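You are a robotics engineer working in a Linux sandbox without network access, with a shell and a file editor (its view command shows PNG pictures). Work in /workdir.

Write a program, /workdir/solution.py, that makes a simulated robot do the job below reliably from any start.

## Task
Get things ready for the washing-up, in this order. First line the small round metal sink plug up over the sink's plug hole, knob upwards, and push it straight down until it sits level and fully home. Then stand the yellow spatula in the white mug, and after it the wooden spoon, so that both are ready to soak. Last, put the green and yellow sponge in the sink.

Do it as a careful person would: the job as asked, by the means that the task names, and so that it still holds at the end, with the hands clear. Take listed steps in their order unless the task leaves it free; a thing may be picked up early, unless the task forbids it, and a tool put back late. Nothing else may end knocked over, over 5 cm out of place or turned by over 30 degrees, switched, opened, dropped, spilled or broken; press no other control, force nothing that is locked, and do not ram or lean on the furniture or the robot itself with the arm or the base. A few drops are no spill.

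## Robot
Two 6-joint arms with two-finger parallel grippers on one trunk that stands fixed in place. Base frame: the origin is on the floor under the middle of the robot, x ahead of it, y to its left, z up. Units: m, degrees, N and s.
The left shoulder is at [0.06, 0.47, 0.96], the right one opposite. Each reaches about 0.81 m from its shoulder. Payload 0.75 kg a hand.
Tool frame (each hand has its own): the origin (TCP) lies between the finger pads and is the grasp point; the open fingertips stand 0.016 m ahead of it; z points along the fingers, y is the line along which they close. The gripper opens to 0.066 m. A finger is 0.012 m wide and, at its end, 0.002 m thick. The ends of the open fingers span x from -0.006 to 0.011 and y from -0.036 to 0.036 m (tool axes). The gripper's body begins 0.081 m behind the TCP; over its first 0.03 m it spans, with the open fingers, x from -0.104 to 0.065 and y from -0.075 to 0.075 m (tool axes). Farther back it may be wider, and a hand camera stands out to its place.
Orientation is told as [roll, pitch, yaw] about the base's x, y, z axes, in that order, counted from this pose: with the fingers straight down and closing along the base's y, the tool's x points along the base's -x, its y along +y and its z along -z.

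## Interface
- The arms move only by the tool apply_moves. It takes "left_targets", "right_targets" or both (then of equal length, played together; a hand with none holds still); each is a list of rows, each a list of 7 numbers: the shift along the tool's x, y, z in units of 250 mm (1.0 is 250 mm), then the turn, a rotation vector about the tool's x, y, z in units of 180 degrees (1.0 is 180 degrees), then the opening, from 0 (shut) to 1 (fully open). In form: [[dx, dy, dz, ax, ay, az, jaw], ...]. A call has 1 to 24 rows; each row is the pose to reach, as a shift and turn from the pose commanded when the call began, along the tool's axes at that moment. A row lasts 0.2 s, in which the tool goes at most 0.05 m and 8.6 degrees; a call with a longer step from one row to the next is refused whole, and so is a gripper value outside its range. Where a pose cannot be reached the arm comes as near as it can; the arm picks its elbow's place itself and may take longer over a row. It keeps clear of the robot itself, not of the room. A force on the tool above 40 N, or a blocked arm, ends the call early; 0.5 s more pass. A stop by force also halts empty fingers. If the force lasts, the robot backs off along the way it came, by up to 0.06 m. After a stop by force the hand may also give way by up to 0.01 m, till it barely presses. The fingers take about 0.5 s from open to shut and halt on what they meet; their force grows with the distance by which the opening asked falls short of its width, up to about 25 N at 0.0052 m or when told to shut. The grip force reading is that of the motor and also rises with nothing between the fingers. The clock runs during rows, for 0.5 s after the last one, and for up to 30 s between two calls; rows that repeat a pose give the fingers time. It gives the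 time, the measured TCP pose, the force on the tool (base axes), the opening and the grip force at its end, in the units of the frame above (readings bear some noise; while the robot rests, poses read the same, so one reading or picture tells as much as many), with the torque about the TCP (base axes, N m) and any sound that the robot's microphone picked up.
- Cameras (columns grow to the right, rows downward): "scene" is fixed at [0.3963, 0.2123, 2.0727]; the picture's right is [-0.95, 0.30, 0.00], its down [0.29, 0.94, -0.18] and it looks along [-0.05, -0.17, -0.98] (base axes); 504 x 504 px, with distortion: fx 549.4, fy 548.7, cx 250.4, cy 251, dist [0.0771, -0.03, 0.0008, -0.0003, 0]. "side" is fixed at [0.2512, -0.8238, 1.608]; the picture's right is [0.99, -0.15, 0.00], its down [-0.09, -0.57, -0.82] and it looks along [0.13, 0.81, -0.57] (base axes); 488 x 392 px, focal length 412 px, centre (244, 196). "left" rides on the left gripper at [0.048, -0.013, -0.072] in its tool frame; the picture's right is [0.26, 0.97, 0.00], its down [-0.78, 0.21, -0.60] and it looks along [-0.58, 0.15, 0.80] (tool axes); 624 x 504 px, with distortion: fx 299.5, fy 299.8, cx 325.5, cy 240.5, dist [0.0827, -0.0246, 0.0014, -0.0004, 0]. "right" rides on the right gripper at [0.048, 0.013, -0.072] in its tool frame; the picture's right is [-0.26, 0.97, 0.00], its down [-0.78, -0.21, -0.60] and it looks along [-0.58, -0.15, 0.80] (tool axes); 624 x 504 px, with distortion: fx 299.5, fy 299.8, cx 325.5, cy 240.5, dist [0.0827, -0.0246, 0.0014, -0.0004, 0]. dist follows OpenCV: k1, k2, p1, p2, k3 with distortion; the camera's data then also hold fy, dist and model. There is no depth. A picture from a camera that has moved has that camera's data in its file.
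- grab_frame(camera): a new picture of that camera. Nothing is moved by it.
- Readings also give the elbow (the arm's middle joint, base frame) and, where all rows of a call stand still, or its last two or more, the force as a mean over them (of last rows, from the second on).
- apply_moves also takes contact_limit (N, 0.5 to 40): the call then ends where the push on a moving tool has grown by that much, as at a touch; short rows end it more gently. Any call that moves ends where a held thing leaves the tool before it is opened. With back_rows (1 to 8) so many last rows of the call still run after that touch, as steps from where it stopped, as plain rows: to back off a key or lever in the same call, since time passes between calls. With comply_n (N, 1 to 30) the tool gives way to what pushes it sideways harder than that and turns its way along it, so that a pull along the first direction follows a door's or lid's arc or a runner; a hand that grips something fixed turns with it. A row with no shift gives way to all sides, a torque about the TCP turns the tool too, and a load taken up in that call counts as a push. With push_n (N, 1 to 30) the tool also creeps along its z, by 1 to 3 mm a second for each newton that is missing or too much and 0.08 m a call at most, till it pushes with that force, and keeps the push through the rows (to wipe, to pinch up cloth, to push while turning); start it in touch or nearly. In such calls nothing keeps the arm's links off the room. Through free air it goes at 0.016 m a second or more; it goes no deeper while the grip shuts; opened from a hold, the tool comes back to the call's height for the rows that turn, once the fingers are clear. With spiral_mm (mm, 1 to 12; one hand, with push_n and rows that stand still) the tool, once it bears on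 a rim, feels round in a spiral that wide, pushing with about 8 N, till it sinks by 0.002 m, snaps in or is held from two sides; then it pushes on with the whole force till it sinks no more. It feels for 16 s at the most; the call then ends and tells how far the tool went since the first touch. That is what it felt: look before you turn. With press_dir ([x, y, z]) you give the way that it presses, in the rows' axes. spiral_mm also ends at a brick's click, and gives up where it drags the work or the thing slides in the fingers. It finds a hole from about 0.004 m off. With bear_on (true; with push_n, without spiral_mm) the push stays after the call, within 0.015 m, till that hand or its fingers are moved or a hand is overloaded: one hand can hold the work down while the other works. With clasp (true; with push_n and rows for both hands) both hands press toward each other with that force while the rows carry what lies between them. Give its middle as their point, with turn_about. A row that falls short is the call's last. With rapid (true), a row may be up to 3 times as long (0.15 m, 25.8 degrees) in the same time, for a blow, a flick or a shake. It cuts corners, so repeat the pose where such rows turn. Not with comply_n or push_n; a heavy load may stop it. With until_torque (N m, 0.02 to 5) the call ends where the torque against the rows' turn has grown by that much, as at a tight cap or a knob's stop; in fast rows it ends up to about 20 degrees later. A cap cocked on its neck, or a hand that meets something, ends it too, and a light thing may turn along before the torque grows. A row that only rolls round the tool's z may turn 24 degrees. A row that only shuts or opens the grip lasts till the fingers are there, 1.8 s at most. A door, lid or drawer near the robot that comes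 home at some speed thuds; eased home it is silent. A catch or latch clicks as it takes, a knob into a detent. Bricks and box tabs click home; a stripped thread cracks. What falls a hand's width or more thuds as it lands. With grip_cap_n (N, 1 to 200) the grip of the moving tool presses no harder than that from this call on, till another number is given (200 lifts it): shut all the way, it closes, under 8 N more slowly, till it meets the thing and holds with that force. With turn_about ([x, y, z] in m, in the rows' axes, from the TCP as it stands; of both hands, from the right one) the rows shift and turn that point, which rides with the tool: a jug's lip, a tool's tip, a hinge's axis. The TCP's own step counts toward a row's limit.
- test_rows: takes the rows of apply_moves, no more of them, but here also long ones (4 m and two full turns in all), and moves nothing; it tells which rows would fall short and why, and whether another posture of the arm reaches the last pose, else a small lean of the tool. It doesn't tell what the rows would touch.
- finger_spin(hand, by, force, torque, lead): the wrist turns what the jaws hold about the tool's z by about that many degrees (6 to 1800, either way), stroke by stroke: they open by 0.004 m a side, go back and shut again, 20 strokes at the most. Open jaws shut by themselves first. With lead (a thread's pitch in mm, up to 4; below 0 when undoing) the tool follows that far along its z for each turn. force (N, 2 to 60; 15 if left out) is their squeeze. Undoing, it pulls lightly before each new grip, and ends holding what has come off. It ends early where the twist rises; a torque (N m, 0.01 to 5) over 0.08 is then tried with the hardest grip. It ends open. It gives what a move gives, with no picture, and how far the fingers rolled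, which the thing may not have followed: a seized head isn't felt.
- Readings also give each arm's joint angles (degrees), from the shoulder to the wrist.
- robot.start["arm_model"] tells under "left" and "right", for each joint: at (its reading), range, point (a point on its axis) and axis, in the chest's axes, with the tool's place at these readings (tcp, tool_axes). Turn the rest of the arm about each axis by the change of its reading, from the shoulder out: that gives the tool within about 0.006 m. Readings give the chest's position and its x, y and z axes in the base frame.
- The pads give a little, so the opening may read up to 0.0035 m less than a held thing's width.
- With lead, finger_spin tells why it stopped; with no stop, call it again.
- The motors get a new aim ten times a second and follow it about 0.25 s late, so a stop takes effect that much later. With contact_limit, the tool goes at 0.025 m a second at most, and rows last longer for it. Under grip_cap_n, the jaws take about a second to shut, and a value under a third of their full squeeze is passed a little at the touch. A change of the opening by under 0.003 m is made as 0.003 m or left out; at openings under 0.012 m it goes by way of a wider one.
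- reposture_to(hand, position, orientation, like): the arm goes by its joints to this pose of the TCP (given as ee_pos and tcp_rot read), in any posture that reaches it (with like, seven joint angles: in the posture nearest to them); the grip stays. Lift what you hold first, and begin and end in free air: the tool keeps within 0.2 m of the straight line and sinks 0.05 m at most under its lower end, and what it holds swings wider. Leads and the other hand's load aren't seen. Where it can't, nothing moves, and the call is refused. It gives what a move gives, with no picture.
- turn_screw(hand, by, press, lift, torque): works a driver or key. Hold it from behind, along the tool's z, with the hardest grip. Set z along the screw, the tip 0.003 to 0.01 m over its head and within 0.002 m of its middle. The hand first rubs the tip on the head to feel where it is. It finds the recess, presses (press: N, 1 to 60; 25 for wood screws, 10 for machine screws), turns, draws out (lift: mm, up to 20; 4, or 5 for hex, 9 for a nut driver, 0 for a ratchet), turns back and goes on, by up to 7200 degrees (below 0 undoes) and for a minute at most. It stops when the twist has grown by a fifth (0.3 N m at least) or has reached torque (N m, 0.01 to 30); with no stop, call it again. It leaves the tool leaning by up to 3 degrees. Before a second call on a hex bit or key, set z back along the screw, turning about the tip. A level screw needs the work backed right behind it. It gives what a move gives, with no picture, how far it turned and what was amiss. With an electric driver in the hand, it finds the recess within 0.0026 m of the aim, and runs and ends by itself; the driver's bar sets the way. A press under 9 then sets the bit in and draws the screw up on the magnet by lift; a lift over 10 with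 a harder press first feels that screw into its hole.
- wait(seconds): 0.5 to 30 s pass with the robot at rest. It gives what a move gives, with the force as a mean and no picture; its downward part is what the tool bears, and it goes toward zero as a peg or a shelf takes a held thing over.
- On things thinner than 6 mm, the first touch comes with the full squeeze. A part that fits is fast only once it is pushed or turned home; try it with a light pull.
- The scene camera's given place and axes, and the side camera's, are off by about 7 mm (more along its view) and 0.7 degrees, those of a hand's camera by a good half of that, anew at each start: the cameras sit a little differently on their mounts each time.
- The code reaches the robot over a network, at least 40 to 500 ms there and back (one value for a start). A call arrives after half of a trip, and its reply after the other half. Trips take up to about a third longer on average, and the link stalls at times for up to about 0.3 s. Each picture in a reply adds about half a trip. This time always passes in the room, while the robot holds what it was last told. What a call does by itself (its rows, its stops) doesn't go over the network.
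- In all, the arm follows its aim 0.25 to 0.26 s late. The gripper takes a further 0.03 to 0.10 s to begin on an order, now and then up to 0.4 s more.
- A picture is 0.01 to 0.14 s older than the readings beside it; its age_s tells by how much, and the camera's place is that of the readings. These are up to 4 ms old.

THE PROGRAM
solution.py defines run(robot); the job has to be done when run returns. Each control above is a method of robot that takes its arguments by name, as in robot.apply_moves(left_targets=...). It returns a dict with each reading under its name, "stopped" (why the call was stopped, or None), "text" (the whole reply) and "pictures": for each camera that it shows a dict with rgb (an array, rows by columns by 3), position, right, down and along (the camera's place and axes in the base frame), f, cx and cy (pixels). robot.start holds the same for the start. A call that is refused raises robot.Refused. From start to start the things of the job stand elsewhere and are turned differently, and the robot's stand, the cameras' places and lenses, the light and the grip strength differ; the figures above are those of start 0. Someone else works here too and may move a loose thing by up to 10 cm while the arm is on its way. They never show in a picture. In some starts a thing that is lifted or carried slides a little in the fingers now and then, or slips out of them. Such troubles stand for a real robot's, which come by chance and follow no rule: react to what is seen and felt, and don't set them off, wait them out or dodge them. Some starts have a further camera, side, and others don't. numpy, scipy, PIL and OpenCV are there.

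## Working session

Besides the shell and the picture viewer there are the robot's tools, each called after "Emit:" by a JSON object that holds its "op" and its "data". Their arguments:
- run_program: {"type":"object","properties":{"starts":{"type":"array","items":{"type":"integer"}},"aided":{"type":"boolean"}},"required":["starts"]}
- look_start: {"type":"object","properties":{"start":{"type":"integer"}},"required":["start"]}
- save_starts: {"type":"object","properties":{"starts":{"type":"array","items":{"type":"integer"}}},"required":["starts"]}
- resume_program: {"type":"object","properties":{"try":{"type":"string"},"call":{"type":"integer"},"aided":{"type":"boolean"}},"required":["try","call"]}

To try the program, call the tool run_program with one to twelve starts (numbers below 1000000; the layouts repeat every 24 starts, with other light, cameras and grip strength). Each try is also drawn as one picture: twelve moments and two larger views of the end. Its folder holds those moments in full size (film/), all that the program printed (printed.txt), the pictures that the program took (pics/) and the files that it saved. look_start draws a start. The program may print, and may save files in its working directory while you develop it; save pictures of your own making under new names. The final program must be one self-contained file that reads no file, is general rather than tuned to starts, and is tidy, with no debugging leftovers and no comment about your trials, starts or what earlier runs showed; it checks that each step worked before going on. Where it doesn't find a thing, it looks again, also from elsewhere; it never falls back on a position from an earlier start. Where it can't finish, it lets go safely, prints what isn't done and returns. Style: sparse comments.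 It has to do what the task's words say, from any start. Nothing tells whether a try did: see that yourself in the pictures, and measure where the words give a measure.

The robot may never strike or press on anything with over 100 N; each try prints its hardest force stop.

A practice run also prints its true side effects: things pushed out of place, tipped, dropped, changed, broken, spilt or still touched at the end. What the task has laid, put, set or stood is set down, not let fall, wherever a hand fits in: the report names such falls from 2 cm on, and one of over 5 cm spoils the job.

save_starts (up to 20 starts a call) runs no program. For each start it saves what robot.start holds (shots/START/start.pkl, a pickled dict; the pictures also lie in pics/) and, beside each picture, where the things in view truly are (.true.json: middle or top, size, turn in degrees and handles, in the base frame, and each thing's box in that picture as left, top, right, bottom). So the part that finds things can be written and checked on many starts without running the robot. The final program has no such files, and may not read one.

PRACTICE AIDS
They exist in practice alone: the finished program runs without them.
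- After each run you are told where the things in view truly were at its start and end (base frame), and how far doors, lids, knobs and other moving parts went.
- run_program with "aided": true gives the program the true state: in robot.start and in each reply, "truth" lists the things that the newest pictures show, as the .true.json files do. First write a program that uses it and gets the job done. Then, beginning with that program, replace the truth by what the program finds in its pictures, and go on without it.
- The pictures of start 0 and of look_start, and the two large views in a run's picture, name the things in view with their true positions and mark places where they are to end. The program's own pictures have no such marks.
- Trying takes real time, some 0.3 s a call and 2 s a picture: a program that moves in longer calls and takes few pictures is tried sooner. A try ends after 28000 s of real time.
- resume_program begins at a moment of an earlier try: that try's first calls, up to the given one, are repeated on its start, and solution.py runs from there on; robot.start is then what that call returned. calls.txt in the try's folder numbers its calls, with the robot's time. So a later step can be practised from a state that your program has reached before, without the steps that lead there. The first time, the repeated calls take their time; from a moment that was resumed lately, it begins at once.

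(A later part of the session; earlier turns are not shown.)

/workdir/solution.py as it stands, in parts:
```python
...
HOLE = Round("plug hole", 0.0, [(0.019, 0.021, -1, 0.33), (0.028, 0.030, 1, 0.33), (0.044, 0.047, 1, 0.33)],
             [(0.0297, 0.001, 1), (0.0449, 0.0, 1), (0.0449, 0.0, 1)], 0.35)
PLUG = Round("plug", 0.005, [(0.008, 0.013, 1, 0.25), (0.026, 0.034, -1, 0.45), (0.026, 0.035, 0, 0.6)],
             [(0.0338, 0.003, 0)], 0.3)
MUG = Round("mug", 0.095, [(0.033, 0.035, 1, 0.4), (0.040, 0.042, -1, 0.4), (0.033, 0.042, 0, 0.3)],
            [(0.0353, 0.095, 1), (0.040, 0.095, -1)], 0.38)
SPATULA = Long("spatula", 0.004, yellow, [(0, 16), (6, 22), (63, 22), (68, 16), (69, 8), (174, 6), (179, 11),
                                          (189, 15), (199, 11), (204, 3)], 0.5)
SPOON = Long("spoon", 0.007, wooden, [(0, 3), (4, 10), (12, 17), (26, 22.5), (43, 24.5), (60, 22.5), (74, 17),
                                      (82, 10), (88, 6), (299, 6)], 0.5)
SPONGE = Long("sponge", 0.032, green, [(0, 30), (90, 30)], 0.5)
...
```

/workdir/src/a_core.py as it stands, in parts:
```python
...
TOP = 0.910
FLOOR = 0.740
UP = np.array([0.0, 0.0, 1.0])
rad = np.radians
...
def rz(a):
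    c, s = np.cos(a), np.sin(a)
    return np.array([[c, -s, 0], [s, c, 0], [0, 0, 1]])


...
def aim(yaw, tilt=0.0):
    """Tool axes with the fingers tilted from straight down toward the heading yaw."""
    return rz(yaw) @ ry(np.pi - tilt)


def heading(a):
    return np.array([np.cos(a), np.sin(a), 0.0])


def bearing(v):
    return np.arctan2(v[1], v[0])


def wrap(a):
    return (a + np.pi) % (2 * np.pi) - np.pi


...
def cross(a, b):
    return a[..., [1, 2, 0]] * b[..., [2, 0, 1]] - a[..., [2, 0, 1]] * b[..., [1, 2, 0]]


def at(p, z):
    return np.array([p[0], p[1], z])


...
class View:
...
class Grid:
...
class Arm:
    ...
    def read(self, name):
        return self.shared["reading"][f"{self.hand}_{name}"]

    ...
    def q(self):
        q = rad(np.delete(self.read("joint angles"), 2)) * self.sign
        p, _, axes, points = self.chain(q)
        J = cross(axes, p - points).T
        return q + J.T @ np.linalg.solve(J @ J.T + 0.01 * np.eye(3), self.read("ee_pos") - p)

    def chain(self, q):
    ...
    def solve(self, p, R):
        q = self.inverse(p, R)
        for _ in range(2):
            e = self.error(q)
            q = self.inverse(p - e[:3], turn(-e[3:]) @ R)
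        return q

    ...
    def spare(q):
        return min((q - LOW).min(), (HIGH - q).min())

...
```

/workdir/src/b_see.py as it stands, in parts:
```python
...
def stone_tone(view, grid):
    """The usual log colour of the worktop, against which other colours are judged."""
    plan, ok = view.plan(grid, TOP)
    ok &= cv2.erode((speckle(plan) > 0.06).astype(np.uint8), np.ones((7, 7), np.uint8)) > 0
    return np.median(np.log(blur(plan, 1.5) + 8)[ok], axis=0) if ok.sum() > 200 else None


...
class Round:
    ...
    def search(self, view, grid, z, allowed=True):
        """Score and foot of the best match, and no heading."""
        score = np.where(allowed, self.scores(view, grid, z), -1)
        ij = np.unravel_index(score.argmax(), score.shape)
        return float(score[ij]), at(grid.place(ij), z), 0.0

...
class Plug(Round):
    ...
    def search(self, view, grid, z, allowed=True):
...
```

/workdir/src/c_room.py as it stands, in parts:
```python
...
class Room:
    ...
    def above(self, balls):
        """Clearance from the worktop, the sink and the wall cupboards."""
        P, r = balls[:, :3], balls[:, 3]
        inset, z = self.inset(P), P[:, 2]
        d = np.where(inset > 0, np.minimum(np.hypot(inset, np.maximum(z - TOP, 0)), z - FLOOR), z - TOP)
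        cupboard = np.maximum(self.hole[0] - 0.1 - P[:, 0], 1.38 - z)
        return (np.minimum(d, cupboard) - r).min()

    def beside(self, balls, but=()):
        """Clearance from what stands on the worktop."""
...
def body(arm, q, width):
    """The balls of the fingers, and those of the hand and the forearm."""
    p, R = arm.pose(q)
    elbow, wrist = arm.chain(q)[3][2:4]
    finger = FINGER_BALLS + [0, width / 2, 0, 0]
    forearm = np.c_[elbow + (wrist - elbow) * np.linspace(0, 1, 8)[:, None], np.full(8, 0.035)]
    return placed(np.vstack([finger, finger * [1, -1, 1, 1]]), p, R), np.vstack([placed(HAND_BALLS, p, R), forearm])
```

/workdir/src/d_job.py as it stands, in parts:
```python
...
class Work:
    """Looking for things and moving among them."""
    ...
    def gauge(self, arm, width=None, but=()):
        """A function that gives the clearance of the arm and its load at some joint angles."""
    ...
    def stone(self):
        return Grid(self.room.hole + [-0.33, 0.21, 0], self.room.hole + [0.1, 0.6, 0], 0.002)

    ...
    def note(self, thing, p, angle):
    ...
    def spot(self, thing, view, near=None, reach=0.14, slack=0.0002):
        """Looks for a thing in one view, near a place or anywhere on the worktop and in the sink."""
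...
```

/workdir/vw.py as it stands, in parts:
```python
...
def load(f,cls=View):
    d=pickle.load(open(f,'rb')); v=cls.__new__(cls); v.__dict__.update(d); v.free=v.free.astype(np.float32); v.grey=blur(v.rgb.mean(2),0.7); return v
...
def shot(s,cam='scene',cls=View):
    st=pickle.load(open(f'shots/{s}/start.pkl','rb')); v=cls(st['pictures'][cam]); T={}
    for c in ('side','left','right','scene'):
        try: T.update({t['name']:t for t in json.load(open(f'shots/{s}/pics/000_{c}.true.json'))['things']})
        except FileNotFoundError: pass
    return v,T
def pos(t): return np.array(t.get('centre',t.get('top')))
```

```bash
cd /workdir; cat src/d_job.py src/dev.py src/exp5.py; cat vw.py vw2.py mont.py
```

```text
# ---------------------------------------------------------------- the job

class Work:
    """Looking for things and moving among them."""

    def __init__(self, robot):
        self.robot = robot
        self.shared = {"reading": robot.start}
        self.left, self.right = Arm(robot, "left", self.shared), Arm(robot, "right", self.shared)
        self.places = {}
        self.room = None
        self.tone = None

    # ---- moving

    def other(self, arm):
        return self.right if arm is self.left else self.left

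    def gauge(self, arm, width=None, but=()):
        """A function that gives the clearance of the arm and its load at some joint angles."""
        width = arm.read("width") if width is None else width
        other = self.other(arm)
        others = np.vstack(body(other, other.q, other.read("width")) + (placed(other.load, *other.pose()),))

        def clearance(q):
            balls = np.vstack(body(arm, q, width) + (placed(arm.load, *arm.pose(q)),))
            apart = (norm(balls[:, None, :3] - others[:, :3], axis=-1) - balls[:, 3:] - others[:, 3]).min()
            return min(self.room.above(balls), self.room.beside(balls, but), apart - 0.02)

        return clearance

    def route(self, arm, p, R, start=None, but=()):
        """The way to a pose with the most room, and by how much it falls short of enough."""
        clearance = self.gauge(arm, but=but)
        q0, q1 = arm.q if start is None else start, arm.solve(p, R)
        p0, R0 = arm.pose(q0)
        enough = 0.03 if arm.fixes else 0.055
        ends = clearance(q0) - 0.003, clearance(q1) - 0.003
        best = None, -1.0
        for rise, fall, draw in sorted(product((0, 0.06, 0.13, 0.21), (0, 0.06, 0.13, 0.21), (0, 0.6)), key=sum):
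            a, b = (P + h * (UP - draw * unit(at(P - arm.shoulder, 0))) for P, h in ((p0, rise), (p, fall)))
            path = [q0] + (arm.line(a, R0, (p0, R0)) if rise else [])
            path += arm.arc(arm.solve(b, R), path[-1]) + (arm.line(p, R, (b, R)) if fall else [])
            if (min(map(arm.spare, path)) < min(0, arm.spare(q0)) - 0.01
                    or np.abs(np.diff(path, axis=0)).max() > rad(25)):
                continue
            gone = np.cumsum(np.r_[0, norm(np.diff([arm.chain(q)[0] for q in path], axis=0), axis=1)])
            need = np.minimum(enough, np.minimum(ends[0] + 0.25 * gone, ends[1] + 0.25 * (gone[-1] - gone)))
            margin = 0.0
            for q, n in zip(path, need):
                margin = min(margin, clearance(q) - n)
                if margin < best[1]:
                    break
            if margin > best[1]:
                best = path[1:], margin
            if margin >= 0:
                break
        return best

    def travel(self, arm, p, R, tol=None, pace=1.0, but=()):
        path, margin = self.route(arm, p, R, but=but)
        if margin < -0.02:
            raise Trouble("no clear way for the " + arm.hand + " arm")
        stop = arm.follow(path, pace)
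        return stop or (tol and arm.settle(p, R, tol))

    def park(self, arm):
        p, R = np.array([0.24, 0.52 * arm.side, 1.12]), aim(0)
        if norm(arm.pose()[0] - p) < 0.03:
            return
        if self.room:
            self.travel(arm, p, R)
        else:
            arm.follow(arm.arc(arm.solve(p, R)))

    def vantages(self, arm, target, turns, tilts, distances, off=22):
        """Free poses from which the hand's camera has the target between the fingertips."""
        clearance = self.gauge(arm)
        for distance, tilt, yaw in product(distances, tilts, turns):
            R = aim(bearing(target - arm.shoulder) + rad(yaw), rad(tilt))
            p = target - R @ (distance * heading_in_tool(off) + [0.048, 0, -0.072])
            q = arm.solve(p, R)
            if arm.spare(q) > 0.1 and clearance(q) > (0.03 if arm.fixes else 0.06):
                yield p, R, q

    # ---- looking

    def overview(self):
        view = View(self.robot.grab_frame(camera="scene")["pictures"]["scene"])
        view.tone = self.tone
        for arm in (self.left, self.right):
            for ball in np.vstack(body(arm, arm.q, arm.read("width"))):
                u, v = view.project(ball[:3])
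                cv2.circle(view.free, (int(u), int(v)), int(ball[3] * view.K[0, 0] / norm(ball[:3] - view.p)), 0, -1)
        return view

    def stone(self):
        return Grid(self.room.hole + [-0.33, 0.21, 0], self.room.hole + [0.1, 0.6, 0], 0.002)

    def look(self, arm, fix=True):
        view = arm.look(fix)
        if arm.tone is None:
            arm.tone = stone_tone(view, self.stone())
        view.tone = self.tone if arm.tone is None else arm.tone
        return view

    def begin(self):
        for arm in (self.left, self.right):
            self.park(arm)
        for _ in range(3):
            self.left.call("wait", seconds=0.5)
            scene = self.shared["scene"] = self.overview()
            score, p, _ = HOLE.search(scene, Grid((0.35, -0.6), (0.9, 0.25), 0.002), FLOOR)
            if score > HOLE.least:
                break
        else:
            raise Trouble("the plug hole is not to be seen")
        self.room = Room(HOLE.refine(scene, p, 0, 0.0002)[0])
        self.tone = scene.tone = stone_tone(scene, self.stone())
        for thing in (MUG, SPONGE, SPATULA, SPOON, PLUG):
            self.spot(thing, scene)

    def calibrate(self, arm, count):
        """Learns the errors of the arm's readings from views of the open worktop."""
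        target = at(self.room.hole + [-0.24, 0.3 if arm is self.right else 0.42, 0], TOP)
        tried = []
        for _ in range(count + 3):
            poses = [v for v in self.vantages(arm, target, (0, 35, -35, 70, -70), (15, 0, 30, 45), (0.27, 0.34))
                     if all(norm(v[2] - q) > 0.1 for q in tried)]
            if len(arm.fixes) >= count or not poses:
                break
            p, R, q = max(poses, key=lambda v: arm.doubt(v[2]).trace()) if arm.fixes else poses[0]
            tried.append(q)
            self.travel(arm, p, R)
            self.look(arm)
        if len(arm.fixes) < 2:
            raise Trouble("the " + arm.hand + " camera can't be tied to the scene")

    def note(self, thing, p, angle):
        self.places[thing] = p, angle
        if thing is MUG:
            handle = [np.r_[(p + r * heading(angle))[:2], 0.012, TOP, TOP + 0.085] for r in (0.05, 0.066)]
            self.room.loose[thing] = np.array([[p[0], p[1], 0.041, TOP, TOP + 0.096]] + handle)
        elif thing is SPONGE:
            self.room.loose[thing] = np.array([np.r_[(p + s * heading(angle))[:2], 0.04, p[2], p[2] + 0.036]
                                               for s in (-0.017, 0.017)])

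    def spot(self, thing, view, near=None, reach=0.14, slack=0.0002):
        """Looks for a thing in one view, near a place or anywhere on the worktop and in the sink."""
        hole, span = self.room.hole, getattr(thing, "length", 0.1) / 2 + 0.02
        if near is None:
            grid = Grid(hole + [-0.36 - span, -0.55, 0], hole + [0.25, 0.62 + span, 0], thing.step)
        else:
            grid = Grid(near - reach - span, near + reach + span, 0.002)
        P, found = grid.points(0), []
        close = np.ones(grid.shape, bool) if near is None else norm(P - at(near, 0), axis=-1) < reach
        if thing is PLUG and MUG in self.places:
            close &= norm(P - at(self.places[MUG][0], 0), axis=-1) > 0.06
        for z, allowed in ((TOP, self.room.on_top(P)), (FLOOR, self.room.inset(P) > 0.01)):
            if thing is PLUG and z == FLOOR:
                allowed &= norm(P - at(hole, 0), axis=-1) > 0.015
            if (allowed & close).any() and (near is None or abs(near[2] - z) < 0.05) and not (found and found[0][0] > 0.6):
                found.append(thing.search(view, grid, z, allowed & close))
        score, p, angle = max(found, key=lambda f: f[0], default=(0, None, None))
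        if score < thing.least:
            return False
        fine, turned, fits, seen = thing.refine(view, p, angle, slack)
        if norm(fine - p) < 0.012 and fits > 0.3:
            p, angle = fine, turned
        self.note(thing, p, handle_side(view, p) if thing is MUG else angle)
        return True


def heading_in_tool(off):
    return np.array([-np.sin(rad(off)), 0, np.cos(rad(off))])


def handle_side(view, p):
    angles = rad(np.arange(0, 360, 6))
    along = np.array([heading(a) for a in angles])[:, None]
    line = p + 0.075 * UP + along * np.linspace(0.052, 0.07, 6)[:, None]
    middle, a, b = (np.log(sample(view.grey, view.project(line + t * cross(UP, along))) + 12)
                    for t in (0, 0.015, -0.015))
    return angles[(middle.min(1) - (a + b).mean(1) / 2 + 0.5 * middle.mean(1)).argmax()]

# ---- dev hooks
import pickle as _pk, os as _os, time as _time
np.set_printoptions(precision=4, suppress=True, linewidth=200)
_LOG=open('log.txt','w'); _VIEWS=[]
def log(*a): print(*a,file=_LOG,flush=True)
def keep(tag,v):
    d=dict(v.__dict__); d.pop('grey',None); d['free']=d['free'].astype(np.uint8); d['tag']=tag
    _pk.dump(d,open(f'view_{len(_VIEWS):03d}.pkl','wb')); _VIEWS.append(tag); return len(_VIEWS)-1
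_look=Work.look
def _look2(self,arm,*a,**k):
    p0,R0=arm.pose(); v=_look(self,arm,*a,**k); v.q=arm.q; v.truth=self.shared['reading'].get('truth'); v.other=self.other(arm).pose()
    log('  view',keep(arm.hand,v),arm.hand,'mounted' if arm.mounted else 'UNMOUNTED','fixed',v.fixed,'tcp',v.tool_p,'innov',np.round((v.tool_p-p0)*1000,1),np.round(np.degrees(turn_of(v.tool_R@R0.T)),2)); return v
Work.look=_look2
_ov=Work.overview
def _ov2(self):
    v=_ov(self); log('  view',keep('scene',v),'scene'); return v
Work.overview=_ov2
_follow=Arm.follow
_MV=[]
def _follow2(self,path,*a,**k):
    path=list(path); q0=self.q; s=_follow(self,path,*a,**k); _MV.append(dict(hand=self.hand,q0=q0,goal=path[-1],n=len(path),q=self.q,daim=self.daim,F=self.read('contact_force'),T=self.read('ft_torque'),stop=s,t=self.shared['reading']['time'],shoulder=self.shoulder)); _pk.dump(_MV,open('mv.pkl','wb')); p,R=self.chain(path[-1])[:2]; p1,R1=self.chain(self.q)[:2]
    log('    mv',self.hand[0],self.shared['reading']['time'],'n',len(path),'to',np.round(self.pose()[0],4),'err',np.round((p1-p)*1000,1),'%.1f'%np.degrees(norm(turn_of(R1@R.T))),'q',np.degrees(self.q).round().astype(int),'F',np.round(self.read('contact_force')).astype(int),'w',self.read('width'),s or '')
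    return s
Arm.follow=_follow2
_call=Arm.call
def _call2(self,name,**a):
    r=_call(self,name,**a)
    for l in r.get('text','').split('\n'):
        if not l.startswith(('time','left','right','chest','truth','stops so far')) and l.strip(): log('      |',l[:200])
    return r
Arm.call=_call2
def _wrap(cls,name,fmt):
    f=getattr(cls,name)
    def g(self,*a,**k):
        r=f(self,*a,**k); log('  ',name,fmt(self,a,r)); return r
    setattr(cls,name,g)
for _c in (Round,Long):
    _wrap(_c,'search',lambda s,a,r:'%s %.2f %s %.0f'%(s.name,r[0],r[1],np.degrees(r[2])))
    _wrap(_c,'refine',lambda s,a,r:'%s %s %.1f fits %.2f seen %.2f'%(s.name,r[0],np.degrees(r[1]),r[2],r[3]))
_wrap(Arm,'grip',lambda s,a,r:'%s %s -> %s force %s'%(s.hand,a,r,s.read('grip_force')))
def run(robot):
    W=Work(robot); W.begin(); R=W.right; W.calibrate(R,4)
    hole=W.room.hole; PAD=np.array([0.0027,0,0.008])
    for tilt in range(12,50,2):
        Rh=aim(bearing(hole-R.shoulder),rad(tilt)); q=R.solve(hole+0.022*UP-Rh@PAD,Rh)
        if q[2]>rad(52): break
    log('tilt',tilt,'clear',W.gauge(R,0.02)(q))
    for k in range(2):
        p=W.places[PLUG][0]; Rg=aim(bearing(p-R.shoulder),rad(tilt)); g=p+0.022*UP-Rg@PAD
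        W.travel(R,g+[0,0,(0.11,0.055)[k]]-Rg[:,2]*(0.08,0.02)[k],Rg,tol=0.003); v=W.look(R,fix=k==0); W.spot(PLUG,v,p,slack=0.003)
    p=W.places[PLUG][0]; g=p+0.022*UP-Rg@PAD
    R.go(g+0.012*UP,Rg,tol=0.0012); R.go(g,Rg,tol=0.001,pace=0.5); v=W.look(R,False)
    R.grip(0); W.look(R,False); R.go(g+0.05*UP,Rg,pace=0.5); v=W.look(R,False)
    tp,tR=R.pose(); inh=Rg.T@(p-g); log('refine in hand',PLUG.refine(v,tp+tR@inh,0,0.003)[0]-(tp+tR@inh))
    R.load=np.array([np.r_[inh,0.03]])
    g=hole-Rh@inh; side=Rh[:,1]; back=-heading(bearing(hole-R.shoulder))
    def tr():
        r=robot.grab_frame(camera='right'); T={t['name']:t for t in r['truth']}; 
        return T
    HT=np.array([t for t in robot.start['truth'] if 'hole' in t['name']][0]['top'])
    for off in (0.05*UP+0.085*side+0.03*back,):
        W.travel(R,g+off,Rh,tol=0.003); v=W.look(R,False); sc,h,_=HOLE.search(v,Grid(hole-0.08,hole+0.08,0.0015),FLOOR); h=HOLE.refine(v,h,0,0.004)[0]
        c=PLUG.refine(v,v.tool_p+v.tool_R@inh,0,0.003)[0]; inh=v.tool_R.T@(c-v.tool_p); log('in hand',inh*1000)
    g=h-Rh@inh
    def off(tag):
        t=tr()['plug']; d=np.array(t['centre'])-HT; log(tag,'TRUE',d*1000,'tilt',t['tilt'],'tcp',(R.pose()[0]-g)*1000,'F',R.read('contact_force'),'w',R.read('width')); return d
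    R.go(g+0.012*UP,Rh,tol=0.0015); d=off('hover'); 
    p=R.pose()[0]; g2=at(p-d,g[2]); R.go(g2+0.004*UP,Rh,tol=0.001); off('low')
    for k in range(7):
        d=off('press %d'%k); dirn=unit(-UP+0.27*back); Rn=R.pose()[1]; step=Rn.T@(0.004*dirn-0.7*at(d,0))/0.25
        R.call('apply_moves',right_targets=[[*map(float,step*t),0,0,0,0] for t in (0.3,0.6,1,1)])
    off('pressed'); R.call('wait',seconds=2); off('pressed'); W.look(R,False)
    step=Rn.T@(-0.02*dirn)/0.25; R.call('apply_moves',right_targets=[[*map(float,step*t),0,0,0,0] for t in (0.3,0.6,1,1)]); off('eased')
    for k in range(4):
        step=Rn.T@(0.004*side)/0.25; R.call('apply_moves',right_targets=[[*map(float,step*t),0,0,0,0] for t in (0.3,0.6,1,1)]); off('side')
    for k in range(4):
        step=Rn.T@(0.004*UP)/0.25; R.call('apply_moves',right_targets=[[*map(float,step*t),0,0,0,0] for t in (0.3,0.6,1,1)]); off('up')
    R.go(g2+0.01*UP,Rh,tol=0.001); R.go(g2,Rh,tol=0.001); off('again')
    d=R.pose()[1].T@-UP
    R.call('apply_moves',right_targets=[[0]*7]*4,push_n=15,spiral_mm=5,press_dir=[float(x) for x in d]); off('spiral')
    R.grip(1); off('open')
import sys,pickle,glob; sys.path.insert(0,'src')
from a_core import *
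np.set_printoptions(precision=4,suppress=True,linewidth=200)
def load(f,cls=View):
    d=pickle.load(open(f,'rb')); v=cls.__new__(cls); v.__dict__.update(d); v.free=v.free.astype(np.float32); v.grey=blur(v.rgb.mean(2),0.7); return v
def views(run,cls=View): return [load(f,cls) for f in sorted(glob.glob(f'runs/{run}/view_*.pkl'))]
def sheet(ims,cols,out='v/a.png',scale=1,labels=None):
    ims=[cv2.resize(i,None,fx=scale,fy=scale,interpolation=cv2.INTER_AREA if scale<1 else cv2.INTER_CUBIC) if scale!=1 else i for i in ims]
    h=max(i.shape[0] for i in ims); w=max(i.shape[1] for i in ims); rows=(len(ims)+cols-1)//cols
    M=np.zeros((rows*h,cols*w,3),np.uint8)
    for k,i in enumerate(ims):
        r,c=divmod(k,cols); M[r*h:r*h+i.shape[0],c*w:c*w+i.shape[1]]=i
        if labels is not None: cv2.putText(M,str(labels[k]),(c*w+3,r*h+14),0,0.5,(0,255,255),1)
    cv2.imwrite(out,M[...,::-1])
def ortho(v,o,ex,ey,xr,yr,res,g=0.01,gam=1.0):
    xs=np.arange(xr[0],xr[1],res); ys=np.arange(yr[0],yr[1],res); X,Y=np.meshgrid(xs,ys)
    P=np.array(o)+X[...,None]*np.array(ex)+Y[...,None]*np.array(ey)
    im=cv2.remap(v.rgb,v.project(P).astype(np.float32),None,cv2.INTER_CUBIC); im=((im/255)**gam*255).astype(np.uint8); o2=im.copy()
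    for k in range(int(np.ceil(xr[0]/g)),int(xr[1]/g)+1):
        c=int(round((k*g-xr[0])/res)); cv2.line(o2,(c,0),(c,len(ys)),(0,0,255) if k else (255,0,0)); 
        if k%2==0: cv2.putText(im,str(round(k*g*1000)),(c+1,10),0,0.35,(255,0,255))
    for k in range(int(np.ceil(yr[0]/g)),int(yr[1]/g)+1):
        c=int(round((k*g-yr[0])/res)); cv2.line(o2,(0,c),(len(xs),c),(0,0,255) if k else (255,0,0))
        if k%2==0: cv2.putText(im,str(round(k*g*1000)),(0,c-1),0,0.35,(255,0,255))
    return cv2.addWeighted(im,0.75,o2,0.25,0)
import json
def shot(s,cam='scene',cls=View):
    st=pickle.load(open(f'shots/{s}/start.pkl','rb')); v=cls(st['pictures'][cam]); T={}
    for c in ('side','left','right','scene'):
        try: T.update({t['name']:t for t in json.load(open(f'shots/{s}/pics/000_{c}.true.json'))['things']})
        except FileNotFoundError: pass
    return v,T
def pos(t): return np.array(t.get('centre',t.get('top')))
from vw import *
import vw
exec(open('src/b_see.py').read())
def overlay(v,P,size=400,pad=1.25,col=(255,0,255)):
    uv=v.project(P); c=(uv.max(0)+uv.min(0))/2; h=(uv.max(0)-uv.min(0)).max()/2*pad; k=size/2/h
    im=cv2.warpAffine(v.rgb,np.array([[k,0,size/2-c[0]*k],[0,k,size/2-c[1]*k]]),(size,size),flags=cv2.INTER_CUBIC)
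    for u in (uv-c)*k+size/2: cv2.circle(im,(int(round(u[0])),int(round(u[1]))),1,col,-1)
    return im
def pts(K,p,a,v): return circles(p,K.rings)[0] if isinstance(K,Round) else K.outline(p+K.height*UP,rz(a),v)[0]
import sys,cv2,numpy as np
def mont(files,cols,out,scale=1.0):
    ims=[cv2.imread(f) for f in files]
    ims=[cv2.resize(i,None,fx=scale,fy=scale,interpolation=cv2.INTER_AREA if scale<1 else cv2.INTER_CUBIC) for i in ims]
    h=max(i.shape[0] for i in ims); w=max(i.shape[1] for i in ims)
    rows=(len(ims)+cols-1)//cols
    M=np.zeros((rows*h,cols*w,3),np.uint8)
    for k,i in enumerate(ims):
        r,c=divmod(k,cols); M[r*h:r*h+i.shape[0],c*w:c*w+i.shape[1]]=i
        cv2.putText(M,'/'.join(files[k].split('/')[-3:]).replace('pics/','')[-28:],(c*w+3,r*h+14),0,0.45,(0,255,255),1)
    cv2.imwrite(out,M)
if __name__=='__main__':
    mont(sys.argv[4:],int(sys.argv[2]),sys.argv[1],float(sys.argv[3]))
```

View /workdir/start0/pics/000_scene.png

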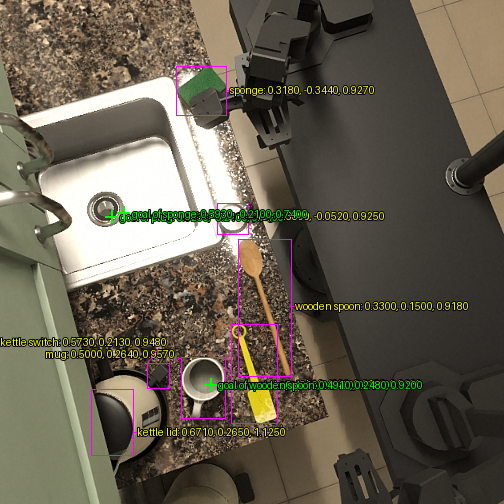

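View /workdir/start0/pics/000_side.png

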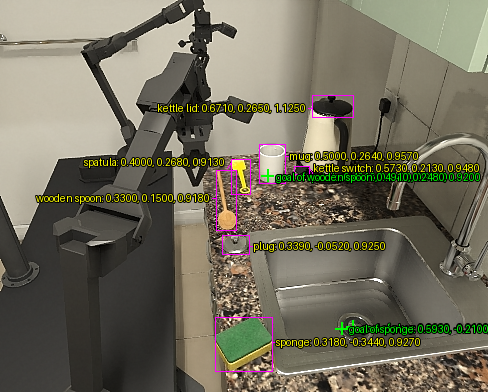

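```bash
cd /workdir; cat src/exp4.py; python3 - <<'E'
from vw import *
for s in range(24):
    v,T=shot(s)
    h=pos([t for n,t in T.items() if 'hole' in n][0])
    out=f'{s:2d} hole {h[:2]} '
    for n in ('plug','mug','spatula','spoon','sponge'):
        t=[t for k,t in T.items() if n in k and 'hole' not in k]
        if t: t=t[0]; out+=f"{n[:3]} {np.round(pos(t)[:2],2)} {t.get('turn','')} "
    print(out)
v,T=shot(0); print(json.dumps(T,indent=0)[:3000].replace('\n',' '))
E
nproc; free -g
```

```text
def run(robot):
    W=Work(robot); W.begin(); R=W.right; W.calibrate(R,4)
    hole=W.room.hole; PAD=np.array([0.0027,0,0.008])
    for tilt in range(12,50,2):
        Rh=aim(bearing(hole-R.shoulder),rad(tilt)); q=R.solve(hole+0.022*UP-Rh@PAD,Rh)
        if q[2]>rad(52): break
    log('tilt',tilt,'clear',W.gauge(R,0.02)(q))
    for k in range(2):
        p=W.places[PLUG][0]; Rg=aim(bearing(p-R.shoulder),rad(tilt)); g=p+0.022*UP-Rg@PAD
        W.travel(R,g+[0,0,(0.11,0.055)[k]]-Rg[:,2]*(0.08,0.02)[k],Rg,tol=0.003); v=W.look(R,fix=k==0); W.spot(PLUG,v,p,slack=0.003)
    p=W.places[PLUG][0]; g=p+0.022*UP-Rg@PAD
    R.go(g+0.012*UP,Rg,tol=0.0012); R.go(g,Rg,tol=0.001,pace=0.5); v=W.look(R,False)
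    R.grip(0); W.look(R,False); R.go(g+0.05*UP,Rg,pace=0.5); v=W.look(R,False)
    tp,tR=R.pose(); inh=Rg.T@(p-g); log('refine in hand',PLUG.refine(v,tp+tR@inh,0,0.003)[0]-(tp+tR@inh))
    R.load=np.array([np.r_[inh,0.03]])
    g=hole-Rh@inh; side=Rh[:,1]; back=-heading(bearing(hole-R.shoulder))
    for off in (0.05*UP+0.07*back,0.03*UP+0.075*side+0.02*back,0.03*UP-0.075*side+0.02*back):
        W.travel(R,g+off,Rh,tol=0.003); v=W.look(R,False); sc,h,_=HOLE.search(v,Grid(hole-0.08,hole+0.08,0.0015),FLOOR); h=HOLE.refine(v,h,0,0.004)[0]
        c=PLUG.refine(v,v.tool_p+v.tool_R@inh,0,0.003)[0]; inh=v.tool_R.T@(c-v.tool_p); log('in hand',inh*1000)
    g=h-Rh@inh
    R.go(g+0.02*UP,Rh,tol=0.001); W.look(R,False); R.go(g+0.008*UP,Rh,tol=0.001,pace=0.4); W.look(R,False)
    for n in (4,10,18,26):
        d=R.pose()[1].T@-UP
        R.call('apply_moves',right_targets=[[0]*7]*8,push_n=n,press_dir=[float(x) for x in d]); log('push',n,(R.pose()[0]-g)*1000,R.read('contact_force'),R.read('width'))
        v=W.look(R,False); c=PLUG.refine(v,v.tool_p+v.tool_R@inh,0,0.003)[0]; log('in hand',v.tool_R.T@(c-v.tool_p)*1000, 'vs hole',(c-h)*1000)
    R.lead=np.zeros(6); R.grip(1); R.load=np.zeros((0,4)); W.look(R,False)
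    for off in (0.04*UP+0.02*back,0.09*UP+0.05*back):
        R.go(g+off,Rh); v=W.look(R,False); log('plug vs hole',(PLUG.refine(v,h,0,0.005)[0]-h)*1000)
    W.park(R); W.overview()
 0 hole [ 0.623 -0.21 ] plu [ 0.34 -0.05]  mug [0.5  0.26]  spa [0.4  0.27]  spo [0.33 0.15]  spo [ 0.32 -0.34]  
 1 hole [ 0.673 -0.161] plu [ 0.37 -0.04]  mug [0.52 0.19]  spa [0.49 0.39]  spo [0.36 0.18]  spo [ 0.37 -0.31]  
 2 hole [ 0.623 -0.211] plu [ 0.32 -0.1 ]  mug [0.5  0.24]  spa [0.42 0.35]  spo [0.33 0.15]  spo [ 0.32 -0.27]  
 3 hole [ 0.573 -0.21 ] plu [ 0.26 -0.05]  mug [0.45 0.21]  spa [0.35 0.29]  spo [0.26 0.16]  spo [ 0.26 -0.38]  
 4 hole [ 0.623 -0.211] plu [ 0.31 -0.07]  mug [0.46 0.05]  spa [0.43 0.27]  spo [0.33 0.15]  spo [ 0.34 -0.3 ]  
 5 hole [ 0.673 -0.26 ] plu [ 0.38 -0.12]  mug [0.56 0.16]  spa [0.45 0.22]  spo [0.36 0.12]  spo [ 0.36 -0.29]  
 6 hole [ 0.623 -0.261] plu [ 0.32 -0.13]  mug [0.48 0.1 ]  spa [0.38 0.3 ]  spo [0.37 0.08]  spo [ 0.32 -0.26]  
 7 hole [ 0.573 -0.21 ] plu [ 0.28 -0.06]  mug [0.46 0.24]  spa [0.35 0.22]  spo [0.26 0.21]  spo [ 0.27 -0.32]  
 8 hole [ 0.623 -0.261] plu [ 0.32 -0.18]  mug [0.48 0.14]  spa [0.4  0.22]  spo [0.33 0.1 ]  spo [ 0.32 -0.34]  
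 9 hole [ 0.673 -0.21 ] plu [ 0.38 -0.07]  mug [0.56 0.07]  spa [0.46 0.24]  spo [0.36 0.15]  spo [ 0.37 -0.33]  
10 hole [ 0.673 -0.211] plu [ 0.38 -0.14]  mug [0.56 0.2 ]  spa [0.46 0.34]  spo [0.36 0.12]  spo [ 0.37 -0.27]  
11 hole [ 0.623 -0.26 ] plu [ 0.32 -0.12]  mug [0.5  0.06]  spa [0.4  0.22]  spo [0.33 0.1 ]  spo [ 0.32 -0.28]  
12 hole [ 0.623 -0.211] plu [ 0.32 -0.15]  mug [0.46 0.08]  spa [0.4  0.27]  spo [0.32 0.12]  spo [ 0.33 -0.28]  
13 hole [ 0.673 -0.21 ] plu [ 0.36 -0.08]  mug [0.55 0.21]  spa [0.43 0.36]  spo [0.44 0.15]  spo [ 0.39 -0.28]  
14 hole [ 0.623 -0.261] plu [ 0.33 -0.17]  mug [0.47 0.04]  spa [0.45 0.28]  spo [0.33 0.1 ]  spo [ 0.31 -0.3 ]  
15 hole [ 0.573 -0.211] plu [ 0.26 -0.1 ]  mug [0.41 0.08]  spa [0.43 0.28]  spo [0.28 0.15]  spo [ 0.27 -0.2 ]  
16 hole [ 0.623 -0.11 ] plu [ 0.32 -0.03]  mug [0.52 0.25]  spa [0.42 0.29]  spo [0.3  0.23]  spo [ 0.33 -0.23]  
17 hole [ 0.573 -0.261] plu [ 0.27 -0.18]  mug [0.41 0.04]  spa [0.37 0.24]  spo [0.28 0.1 ]  spo [ 0.26 -0.34]  
18 hole [ 0.623 -0.211] plu [ 0.31 -0.14]  mug [0.5  0.29]  spa [0.4  0.27]  spo [0.33 0.15]  spo [ 0.31 -0.28]  
19 hole [ 0.673 -0.16 ] plu [ 0.39 -0.12]  mug [0.55 0.3 ]  spa [0.45 0.32]  spo [0.38 0.14]  spo [ 0.38 -0.31]  
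20 hole [ 0.573 -0.16 ] plu [ 0.27 -0.06]  mug [0.47 0.1 ]  spa [0.39 0.42]  spo [0.33 0.18]  spo [ 0.27 -0.24]  
21 hole [ 0.573 -0.261] plu [ 0.29 -0.16]  mug [0.46 0.12]  spa [0.35 0.22]  spo [0.27 0.14]  spo [ 0.27 -0.36]  
22 hole [ 0.573 -0.211] plu [ 0.26 -0.1 ]  mug [0.42 0.07]  spa [0.42 0.25]  spo [0.26 0.15]  spo [ 0.27 -0.26]  
23 hole [ 0.623 -0.211] plu [ 0.32 -0.22]  mug [0.48 0.32]  spa [0.37 0.27]  spo [0.41 0.08]  spo [ 0.33 -0.4 ]  
{ "plug": { "name": "plug", "centre": [ 0.339, -0.052, 0.925 ], "size": [ 0.068, 0.068, 0.027 ], "yaw": 3.0, "tilt": 3, "foot_top_z": [ 0.91, 0.94 ], "handles": [ [ 0.339, -0.052, 0.934 ] ], "box": [ 217, 203, 248, 234 ] }, "kitchen sink plug hole": { "name": "kitchen sink plug hole", "top": [ 0.623, -0.21, 0.74 ], "size": [ 0.024, 0.024 ], "yaw": -90.0 }, "spatula": { "name": "spatula", "centre": [ 0.4, 0.268, 0.913 ], "size": [ 0.205, 0.044, 0.007 ], "yaw": -90.0, "tilt": 0, "foot_top_z": [ 0.909, 0.916 ], "box": [ 231, 324, 277, 423 ] }, "mug": { "name": "mug", "centre": [ 0.5, 0.264, 0.957 ], "size": [ 0.116, 0.078, 0.095 ], "yaw": 60.0, "tilt": 0, "foot_top_z": [ 0.91, 1.005 ], "handles": [ [ 0.526, 0.31, 0.965 ] ], "box": [ 181, 357, 225, 418 ] }, "wooden spoon": { "name": "wooden spoon", "centre": [ 0.33, 0.15, 0.918 ], "size": [ 0.299, 0.048, 0.016 ], "yaw": -90.0, "tilt": 0, "foot_top_z": [ 0.91, 0.926 ], "handles": [ [ 0.33, 0.209, 0.916 ] ], "box": [ 238, 239, 291, 376 ] }, "sponge": { "name": "sponge", "centre": [ 0.318, -0.344, 0.927 ], "corners": [ [ 0.371, -0.356, 0.915 ], [ 0.349, -0.3, 0.914 ], [ 0.265, -0.333, 0.939 ], [ 0.287, -0.389, 0.939 ] ], "top_z": 0.944, "box": [ 176, 66, 226, 115 ] }, "sink bowl inside": { "name": "sink bowl inside", "top": [ 0.593, -0.21, 0.74 ], "size": [ 0.306, 0.346 ], "yaw":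 -90.0 }, "kettle lid": { "name": "kettle lid", "centre": [ 0.671, 0.265, 1.125 ], "handles": [ [ 0.67, 0.281, 1.148 ] ], "moves": "turns", "axis": [ 1.0, 0.0, 0.0 ], "pivot": [ 0.67, 0.206, 1.125 ], "now": -0.0, "shut_open": [ 0.0, 82.0 ], "box": [ 91, 389, 133, 455 ] }, "kettle switch": { "name": "kettle switch", "centre": [ 0.573, 0.213, 0.948 ], "handles": [ [ 0.569, 0.21, 0.952 ] ], "moves": "turns", "axis": [ 0.5, -0.87, 0.0 ], "pivot": [ 0.607, 0.232, 0.948 ], "now": 0.0, "shut_open": [ 0.0, 14.0 ], "box": [ 147, 363, 169, 388 ] } }
2
               total        used        free      shared  buff/cache   available
Mem:               3           0           3           0           0           3
Swap:              0           0           0
```

```bash
cd /workdir; cat t19.py | head -40; python3 - <<'E'
import pickle
st=pickle.load(open('shots/0/start.pkl','rb')); print(st['arm_model']['left']['range'])
E
ls runs; ls runs/007_start3 | head -30; cat runs/007_start3/printed.txt | tail -20
```

```text
from vw2 import *
o=[]
for s in range(40):
    v,T=shot(s); h=pos(T['kitchen sink plug hole']); G=Grid(h+[-0.42,-0.45,0],h+[0.2,0.65,0],0.002); P=G.points(0)-h; al=(P[...,0]>-0.365)&~((abs(P[...,1])<0.168)&(P[...,0]>-0.215))&(norm(G.points(0)[...,:2]-pos(T['mug'])[:2],axis=-1)>0.085)
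    a=PLUG.search(v,G,TOP,al); b=PLUG.search(v,G,TOP,al&(norm(G.points(TOP)-a[1],axis=-1)>0.05)); o.append('%d:%.2f/%.2f(%d)'%(s,a[0],b[0],norm((a[1]-pos(T['plug']))[:2])*1000))
print(*o)
for run,ks,c in (('005_start8',(1,2,3,5,6),[0.311,-0.189,0.91]),('006_start0',(5,6,7),[0.348,-0.072,0.91]),('007_start3',(5,6,7),[0.26,-0.0485,0.91])):
    V=views(run); c=np.array(c)
    for k in ks:
        G=Grid(c-0.2,c+0.2,0.002); a=PLUG.search(V[k],G,TOP); b=PLUG.search(V[k],G,TOP,norm(G.points(TOP)-a[1],axis=-1)>0.05); print(run,k,'%.2f/%.2f'%(a[0],b[0]),(a[1]-c)*1000,PLUG.refine(V[k],a[1],0,0.003))
[[-175.0, 175.0], [-104.0, 70.0], [0.0, 0.0], [2.0, 178.0], [-175.0, 175.0], [-105.0, 126.0], [-175.0, 175.0]]
003_start0
004_start1
004_start2
004_start3
004_start4
005_start8
006_start0
007_start3
008_start3
009_start3
calls.txt
film
film.png
log.txt
mv.pkl
pics
printed.txt
solution.py
view_000.pkl
view_001.pkl
view_002.pkl
view_003.pkl
view_004.pkl
view_005.pkl
view_006.pkl
view_007.pkl
view_008.pkl
view_009.pkl
view_010.pkl
view_011.pkl
```

```bash
cd /workdir; cat > lay.py <<'E'
import sys,pickle,json,types
from vw import shot,pos
import numpy as np
src=''.join(open(f'src/{f}.py').read() for f in ('a_core','b_see','c_room','d_job'))
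exec(src)
class Fake:
    def __init__(s,st): s.start=st
    def grab_frame(s,camera): return s.start
L={}
for s in range(24):
    v,T=shot(s); st=pickle.load(open(f'shots/{s}/start.pkl','rb')); W=Work(Fake(st))
    sc=W.shared['scene']=View(st['pictures']['scene']); _,p,_=HOLE.search(sc,Grid((0.35,-0.6),(0.9,0.25),0.002),FLOOR); W.room=Room(p); W.tone=sc.tone=stone_tone(sc,W.stone())
    h=pos(T['kitchen sink plug hole']); d={'hole':h}
    for th,n in ((MUG,'mug'),(SPONGE,'sponge'),(SPATULA,'spatula'),(SPOON,'wooden spoon'),(PLUG,'plug')):
        ok=W.spot(th,sc); t=T[n]; c=at(pos(t),TOP)
        if th is MUG:
            a=rad(t['yaw']); hd=np.array(t['handles'][0]); a=bearing(hd-c); c=c-0.0185*heading(a); print(s,'mug handle err %.0f'%np.degrees(wrap(a-W.places[th][1])),end=' ')
        elif th is PLUG: a=0
        elif th is SPONGE: k=np.array(t['corners']); e=[k[1]-k[0],k[2]-k[1]]; a=bearing(max(e,key=norm))
        else:
            a=rad(t['yaw'])
            if th is SPOON: a=a if np.cos(a-bearing(np.array(t['handles'][0])-c))<0 else a+np.pi
            elif ok and np.cos(a-W.places[th][1])<0: a+=np.pi
            print(n[:3],ok,'%.0f'%np.degrees(wrap(a)),'rel %.0f'%np.degrees(wrap(a-bearing(c-W.left.shoulder))),end=' ')
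        d[th.name]=(c,wrap(a))
    print(); L[s]=d
pickle.dump(L,open('lay.pkl','wb'))
E
python3 lay.py
```

```text
0 mug handle err 1 spa True 90 rel 121 woo True -90 rel -40 
1 mug handle err -3 spa True 0 rel 10 woo True 90 rel 134 
2 mug handle err 0 spa True 7 rel 25 woo True -90 rel -40 
3 mug handle err 0 spa True -85 rel -54 woo True 91 rel 148 
4 mug handle err -1 spa True 116 rel 144 woo True -90 rel -40 
5 mug handle err -3 spa True 90 rel 123 woo False -89 rel -39 
6 mug handle err -2 spa True 171 rel -161 woo True -81 rel -29 
7 mug handle err -3 spa True 99 rel 139 woo True -89 rel -36 
8 mug handle err 0 spa True 90 rel 127 woo True -90 rel -36 
9 mug handle err 3 spa True -85 rel -55 woo True 93 rel 139 
10 mug handle err 4 spa True 167 rel -175 woo True -91 rel -42 
11 mug handle err -1 spa True 90 rel 127 woo True -90 rel -36 
12 mug handle err -2 spa True 90 rel 121 woo True 83 rel 136 
13 mug handle err 0 spa True 7 rel 24 woo True 79 rel 119 
14 mug handle err -0 spa True -134 rel -109 woo True -90 rel -36 
15 mug handle err 1 spa True 125 rel 152 woo True -90 rel -35 
16 mug handle err -2 spa True -93 rel -66 woo True -89 rel -45 
17 mug handle err -4 spa True -91 rel -55 woo True -90 rel -31 
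18 mug handle err 3 spa True 90 rel 121 woo True -90 rel -40 
19 mug handle err 2 spa True 90 rel 111 woo True -93 rel -48 
20 mug handle err 2 spa True 5 rel 14 woo True 84 rel 131 
21 mug handle err 2 spa True 90 rel 131 woo True -88 rel -30 
22 mug handle err -2 spa True -138 rel -107 woo True -91 rel -33 
23 mug handle err -0 spa True 81 rel 114 woo True 176 rel -135 
```

```bash
cd /workdir; cat > off.py <<'E'
import sys,pickle,json,types,os
import numpy as np
np.set_printoptions(precision=4,suppress=True,linewidth=220)
exec(''.join(open(f'src/{f}.py').read() for f in ('a_core','b_see','c_room','d_job','e_steps') if os.path.exists(f'src/{f}.py')))
L=pickle.load(open('lay.pkl','rb'))
class Fake:
    def __init__(s,st): s.start=st
def setq(W,arm,q):
    r=W.shared['reading']; r[arm.hand+'_joint angles']=list(np.insert(np.degrees(q*arm.sign),2,0)); r[arm.hand+'_ee_pos']=arm.chain(q)[0]
def world(s,cls=None):
    st=dict(pickle.load(open(f'shots/{s}/start.pkl','rb'))); W=(cls or Work)(Fake(st)); W.room=Room(L[s]['hole'])
    for th in (MUG,SPONGE,SPATULA,SPOON,PLUG): W.note(th,*L[s][th.name])
    for a in (W.left,W.right): setq(W,a,a.solve(np.array([0.24,0.52*a.side,1.12]),aim(0)))
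    return W
E
cat > u1.py <<'E'
from off import *
TIP=np.array([0.0034,0,0.016])
def grasp(th,p,a,along,tilt,skew):
    R=aim(a+skew,tilt); spot=p+(th.length/2-along)*heading(a); t=spot+0.005*abs(np.sin(tilt))*UP-R@TIP
    RU=rz(a+skew); mid=spot-(th.length/2-along)*RU[:,0]+th.height*UP
    return t,R,(R.T@(mid-t),R.T@RU)
def standing(th,H,tip,d,lean):
    d=heading(d); x=-(np.cos(lean)*UP+np.sin(lean)*d); z=np.sin(lean)*UP-np.cos(lean)*d; RU=np.c_[x,cross(z,x),z]; R=RU@H[1].T
    return tip-x*th.length/2-R@H[0],R
for s in range(24):
    W=world(s); A=W.left; m=W.places[MUG][0]; az=bearing(m-A.shoulder)
    for th,along,leans in ((SPATULA,0.14,(0,14)),(SPOON,0.16,(0,-14))):
        p,a=W.places[th]; out=f'{s:2d} {th.name[:3]} '
        for tilt in (10,25):
            for skew in (0,6,-6,12,-12):
                t,R,H=grasp(th,p,a,along,rad(tilt),rad(skew)); q=A.solve(t,R)
                if A.spare(q)>0.03: break
            else: out+=' NONE'; continue
            f,b=body(A,q,0.036); c=min(W.room.beside(np.vstack([f,b])),W.room.above(b))
            ok=''
            for d in range(-120,121,10):
                cl=W.gauge(A,0.014,but=(MUG,)); P=[standing(th,H,at(m,z),az+rad(d),rad(l)) for z,l in ((1.035,leans[0]),(0.92,leans[0]),(0.92,leans[1]))]; P.append((P[-1][0]-0.06*P[-1][1][:,2],P[-1][1]))
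                Q=[A.solve(*x) for x in P]; sp=min(A.spare(q) for q in Q); cc=min(cl(q) for q in Q)
                ok+='j' if sp<0.05 else 'c' if cc<0.025 else '+' if min(q[4] for q in Q)>rad(25) else '-'
            out+=f' t{tilt} sk{skew:3d} cl{c*1000:3.0f} {ok}'
        print(out)
E
python3 u1.py
```

```text
 0 spa  t10 sk  0 cl -9 jjjccc+++++jjj++++++++jjj t25 sk  0 cl -4 jjjjcc+++++-j-+++++++jjjj
 0 spo  t10 sk  0 cl 62 jjjjccccccccjccccccccjjjj t25 sk  0 cl 50 jjjjc++++++-j-+++++++jjjj
 1 spa  t10 sk  0 cl 73 jjjjjc+++++jjj++++++jjjjj t25 sk  0 cl 54 jjjjjj+++++jjj+++++jjjjjj
 1 spo  t10 sk  0 cl 51 jjjjjcccccccjcccccccjjjjj t25 sk  0 cl 54 jjjjjj+++++-j-+++++jjjjjj
 2 spa  t10 sk  0 cl 45 jjjccc+++++jjj++++++++jjj t25 sk  0 cl 54 jjjjccc++++-j-+++++++jjjj
 2 spo  t10 sk  0 cl 68 jjjjccccccccjccccccccjjjj t25 sk  0 cl 54 jjjjj++++++-j-++++++jjjjj
 3 spa  t10 sk  0 cl 51 jjjccccc+++jjj++++++++jjj t25 sk  0 cl 54 jjjjcccc+++-j-+++++++jjjj
 3 spo  t10 sk  0 cl 73 jjjjccccccccjccccccccjjjj t25 sk  0 cl 54 jjjjcccc+++-j-+++++++jjjj
 4 spa  t10 sk  0 cl 46 jjjjjjcc+++jjj+++++jjjjjj t25 sk  0 cl 26 jjjjjjj++++-j-++++jjjjjjj
 4 spo  t10 sk  0 cl 68 jjjjjjccccccjccccccjjjjjj t25 sk  0 cl 54 jjjjjjjc+++-j-++++jjjjjjj
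 5 spa  t10 sk  0 cl -2 jjjjjjcc+++jjj+++++jjjjjj t25 sk  0 cl  3 jjjjjjjcc++-j-++++jjjjjjj
 5 spo  t10 sk  0 cl 73 jjjjjjccccccjccccccjjjjjj t25 sk  0 cl 54 jjjjjjj++++-j-++++jjjjjjj
 6 spa  t10 sk  0 cl 68 jjjjjjc++++jjj+++++jjjjjj t25 sk  0 cl 54 jjjjjjc++++-j-+++++jjjjjj
 6 spo  t10 sk  0 cl  0 jjjjjjccccccjccccccjjjjjj t25 sk  0 cl 15 jjjjjjj++++-j-++++jjjjjjj
 7 spa  t10 sk  0 cl 16 jjjcccc++++jjj++++++++jjj t25 sk  0 cl 26 jjjcccc++++-j-++++++++jjj
 7 spo  t10 sk  0 cl 73 jjjjccccccccjccccccccjjjj t25 sk  0 cl 54 jjjjcc+++++-j-+++++++jjjj
 8 spa  t10 sk  0 cl-13 jjjjjcc++++jjj++++++jjjjj t25 sk  0 cl-21 jjjjjcc++++jjj++++++jjjjj
 8 spo  t10 sk  0 cl 43 jjjjjcccccccjcccccccjjjjj t25 sk  0 cl 40 jjjjjjc++++-j-+++++jjjjjj
 9 spa  t10 sk  0 cl 73 jjjjjjjc+++-j-++++jjjjjjj t25 sk  0 cl 54 jjjjjjjj+++-j-+++jjjjjjjj
 9 spo  t10 sk  0 cl 73 jjjjjjjjccccjccccjjjjjjjj t25 sk  0 cl 54 jjjjjjjjj++-j-++jjjjjjjjj
10 spa  t10 sk 12 cl  8 jjjjjccc+++jjj++++++jjjjj t25 sk 12 cl -5 jjjjjjcc+++jjj+++++jjjjjj
10 spo  t10 sk  0 cl 73 jjjjjjccccccjccccccjjjjjj t25 sk  0 cl 54 jjjjjjc++++-j-+++++jjjjjj
11 spa  t10 sk  0 cl 31 jjjjjjcc+++jjj+++++jjjjjj t25 sk  0 cl 10 jjjjjjjc+++-j-++++jjjjjjj
11 spo  t10 sk  0 cl 59 jjjjjjccccccjccccccjjjjjj t25 sk  0 cl 54 jjjjjjjc+++-j-++++jjjjjjj
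12 spa  t10 sk  0 cl 35 jjjjjcc++++jjj++++++jjjjj t25 sk  0 cl 20 jjjjjj+++++jjj+++++jjjjjj
12 spo  t10 sk  0 cl 20 jjjjjjccccccjccccccjjjjjj t25 sk  0 cl 12 jjjjjjj++++-j-++++jjjjjjj
13 spa  t10 sk  0 cl 73 jjjjjcc++++jjj++++++jjjjj t25 sk  0 cl 54 jjjjjjcc+++jjj+++++jjjjjj
13 spo  t10 sk  0 cl 24 jjjjjjccccccjccccccjjjjjj t25 sk  0 cl 48 jjjjjjj++++-j-++++jjjjjjj
14 spa  t10 sk  0 cl 55 jjjjjjc++++jjj+++++jjjjjj t25 sk  0 cl 50 jjjjjjj++++-j-++++jjjjjjj
14 spo  t10 sk  0 cl 30 jjjjjjccccccjccccccjjjjjj t25 sk  0 cl 51 jjjjjjj++++-j-++++jjjjjjj
15 spa  t10 sk  0 cl  8 jjjjjccc+++jjj++++++jjjjj t25 sk  0 cl -4 jjjjjjc++++jjj+++++jjjjjj
15 spo  t10 sk  0 cl 47 jjjjjcccccccjcccccccjjjjj t25 sk  0 cl 54 jjjjjjcc+++-j-+++++jjjjjj
16 spa  t10 sk  0 cl 23 jjjjcccc+++jjj+++++++jjjj t25 sk  0 cl 35 jjjjjccc+++-j-++++++jjjjj
16 spo  t10 sk  0 cl 73 jjjjccccccccjccccccccjjjj t25 sk  0 cl 54 jjjjjccc+++-j-++++++jjjjj
17 spa  t10 sk  0 cl 73 jjjjjcc++++jjj++++++jjjjj t25 sk  0 cl 54 jjjjjj+++++jjj+++++jjjjjj
17 spo  t10 sk  0 cl 24 jjjjjcccccccjcccccccjjjjj t25 sk  0 cl 47 jjjjjjc++++-j-+++++jjjjjj
18 spa  t10 sk  0 cl 24 jjj++++++++jjj++++++++jjj t25 sk  0 cl 44 jjjc+++++++-j-++++++++jjj
18 spo  t10 sk  0 cl 73 jjjjccccccccjccccccccjjjj t25 sk  0 cl 54 jjjj+++++++-j-+++++++jjjj
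19 spa  t10 sk  0 cl-12 jjjjjc+++++jjj++++++jjjjj t25 sk  0 cl  5 jjjjjcc++++jjj++++++jjjjj
19 spo  t10 sk  0 cl 73 jjjjjcccccccjcccccccjjjjj t25 sk  0 cl 54 jjjjjj+++++-j-+++++jjjjjj
20 spa  t10 sk  0 cl 73 jjjjjcccc++jjj++++++jjjjj t25 sk  0 cl 54 jjjjjcc++++jjj++++++jjjjj
20 spo  t10 sk  0 cl 18 jjjjjcccccccjcccccccjjjjj t25 sk  0 cl 15 jjjjjjcc+++-j-+++++jjjjjj
21 spa  t10 sk  0 cl 15 jjjjjcccc++jjj++++++jjjjj t25 sk  0 cl -4 jjjjjjccc++jjj+++++jjjjjj
21 spo  t10 sk  0 cl 73 jjjjjcccccccjcccccccjjjjj t25 sk  0 cl 54 jjjjjjccc++-j-+++++jjjjjj
22 spa  t10 sk  0 cl 18 jjjjjccc+++jjj++++++jjjjj t25 sk  0 cl -2 jjjjjjc++++jjj+++++jjjjjj
22 spo  t10 sk  0 cl 69 jjjjjcccccccjcccccccjjjjj t25 sk  0 cl 54 jjjjjjcc+++-j-+++++jjjjjj
23 spa  t10 sk  0 cl 32 jjj++++++++jjj++++++++jjj t25 sk  0 cl 54 jjj++++++++-j-++++++++jjj
23 spo  t10 sk  0 cl 73 jjjjccccccccjccccccccjjjj NONE
```

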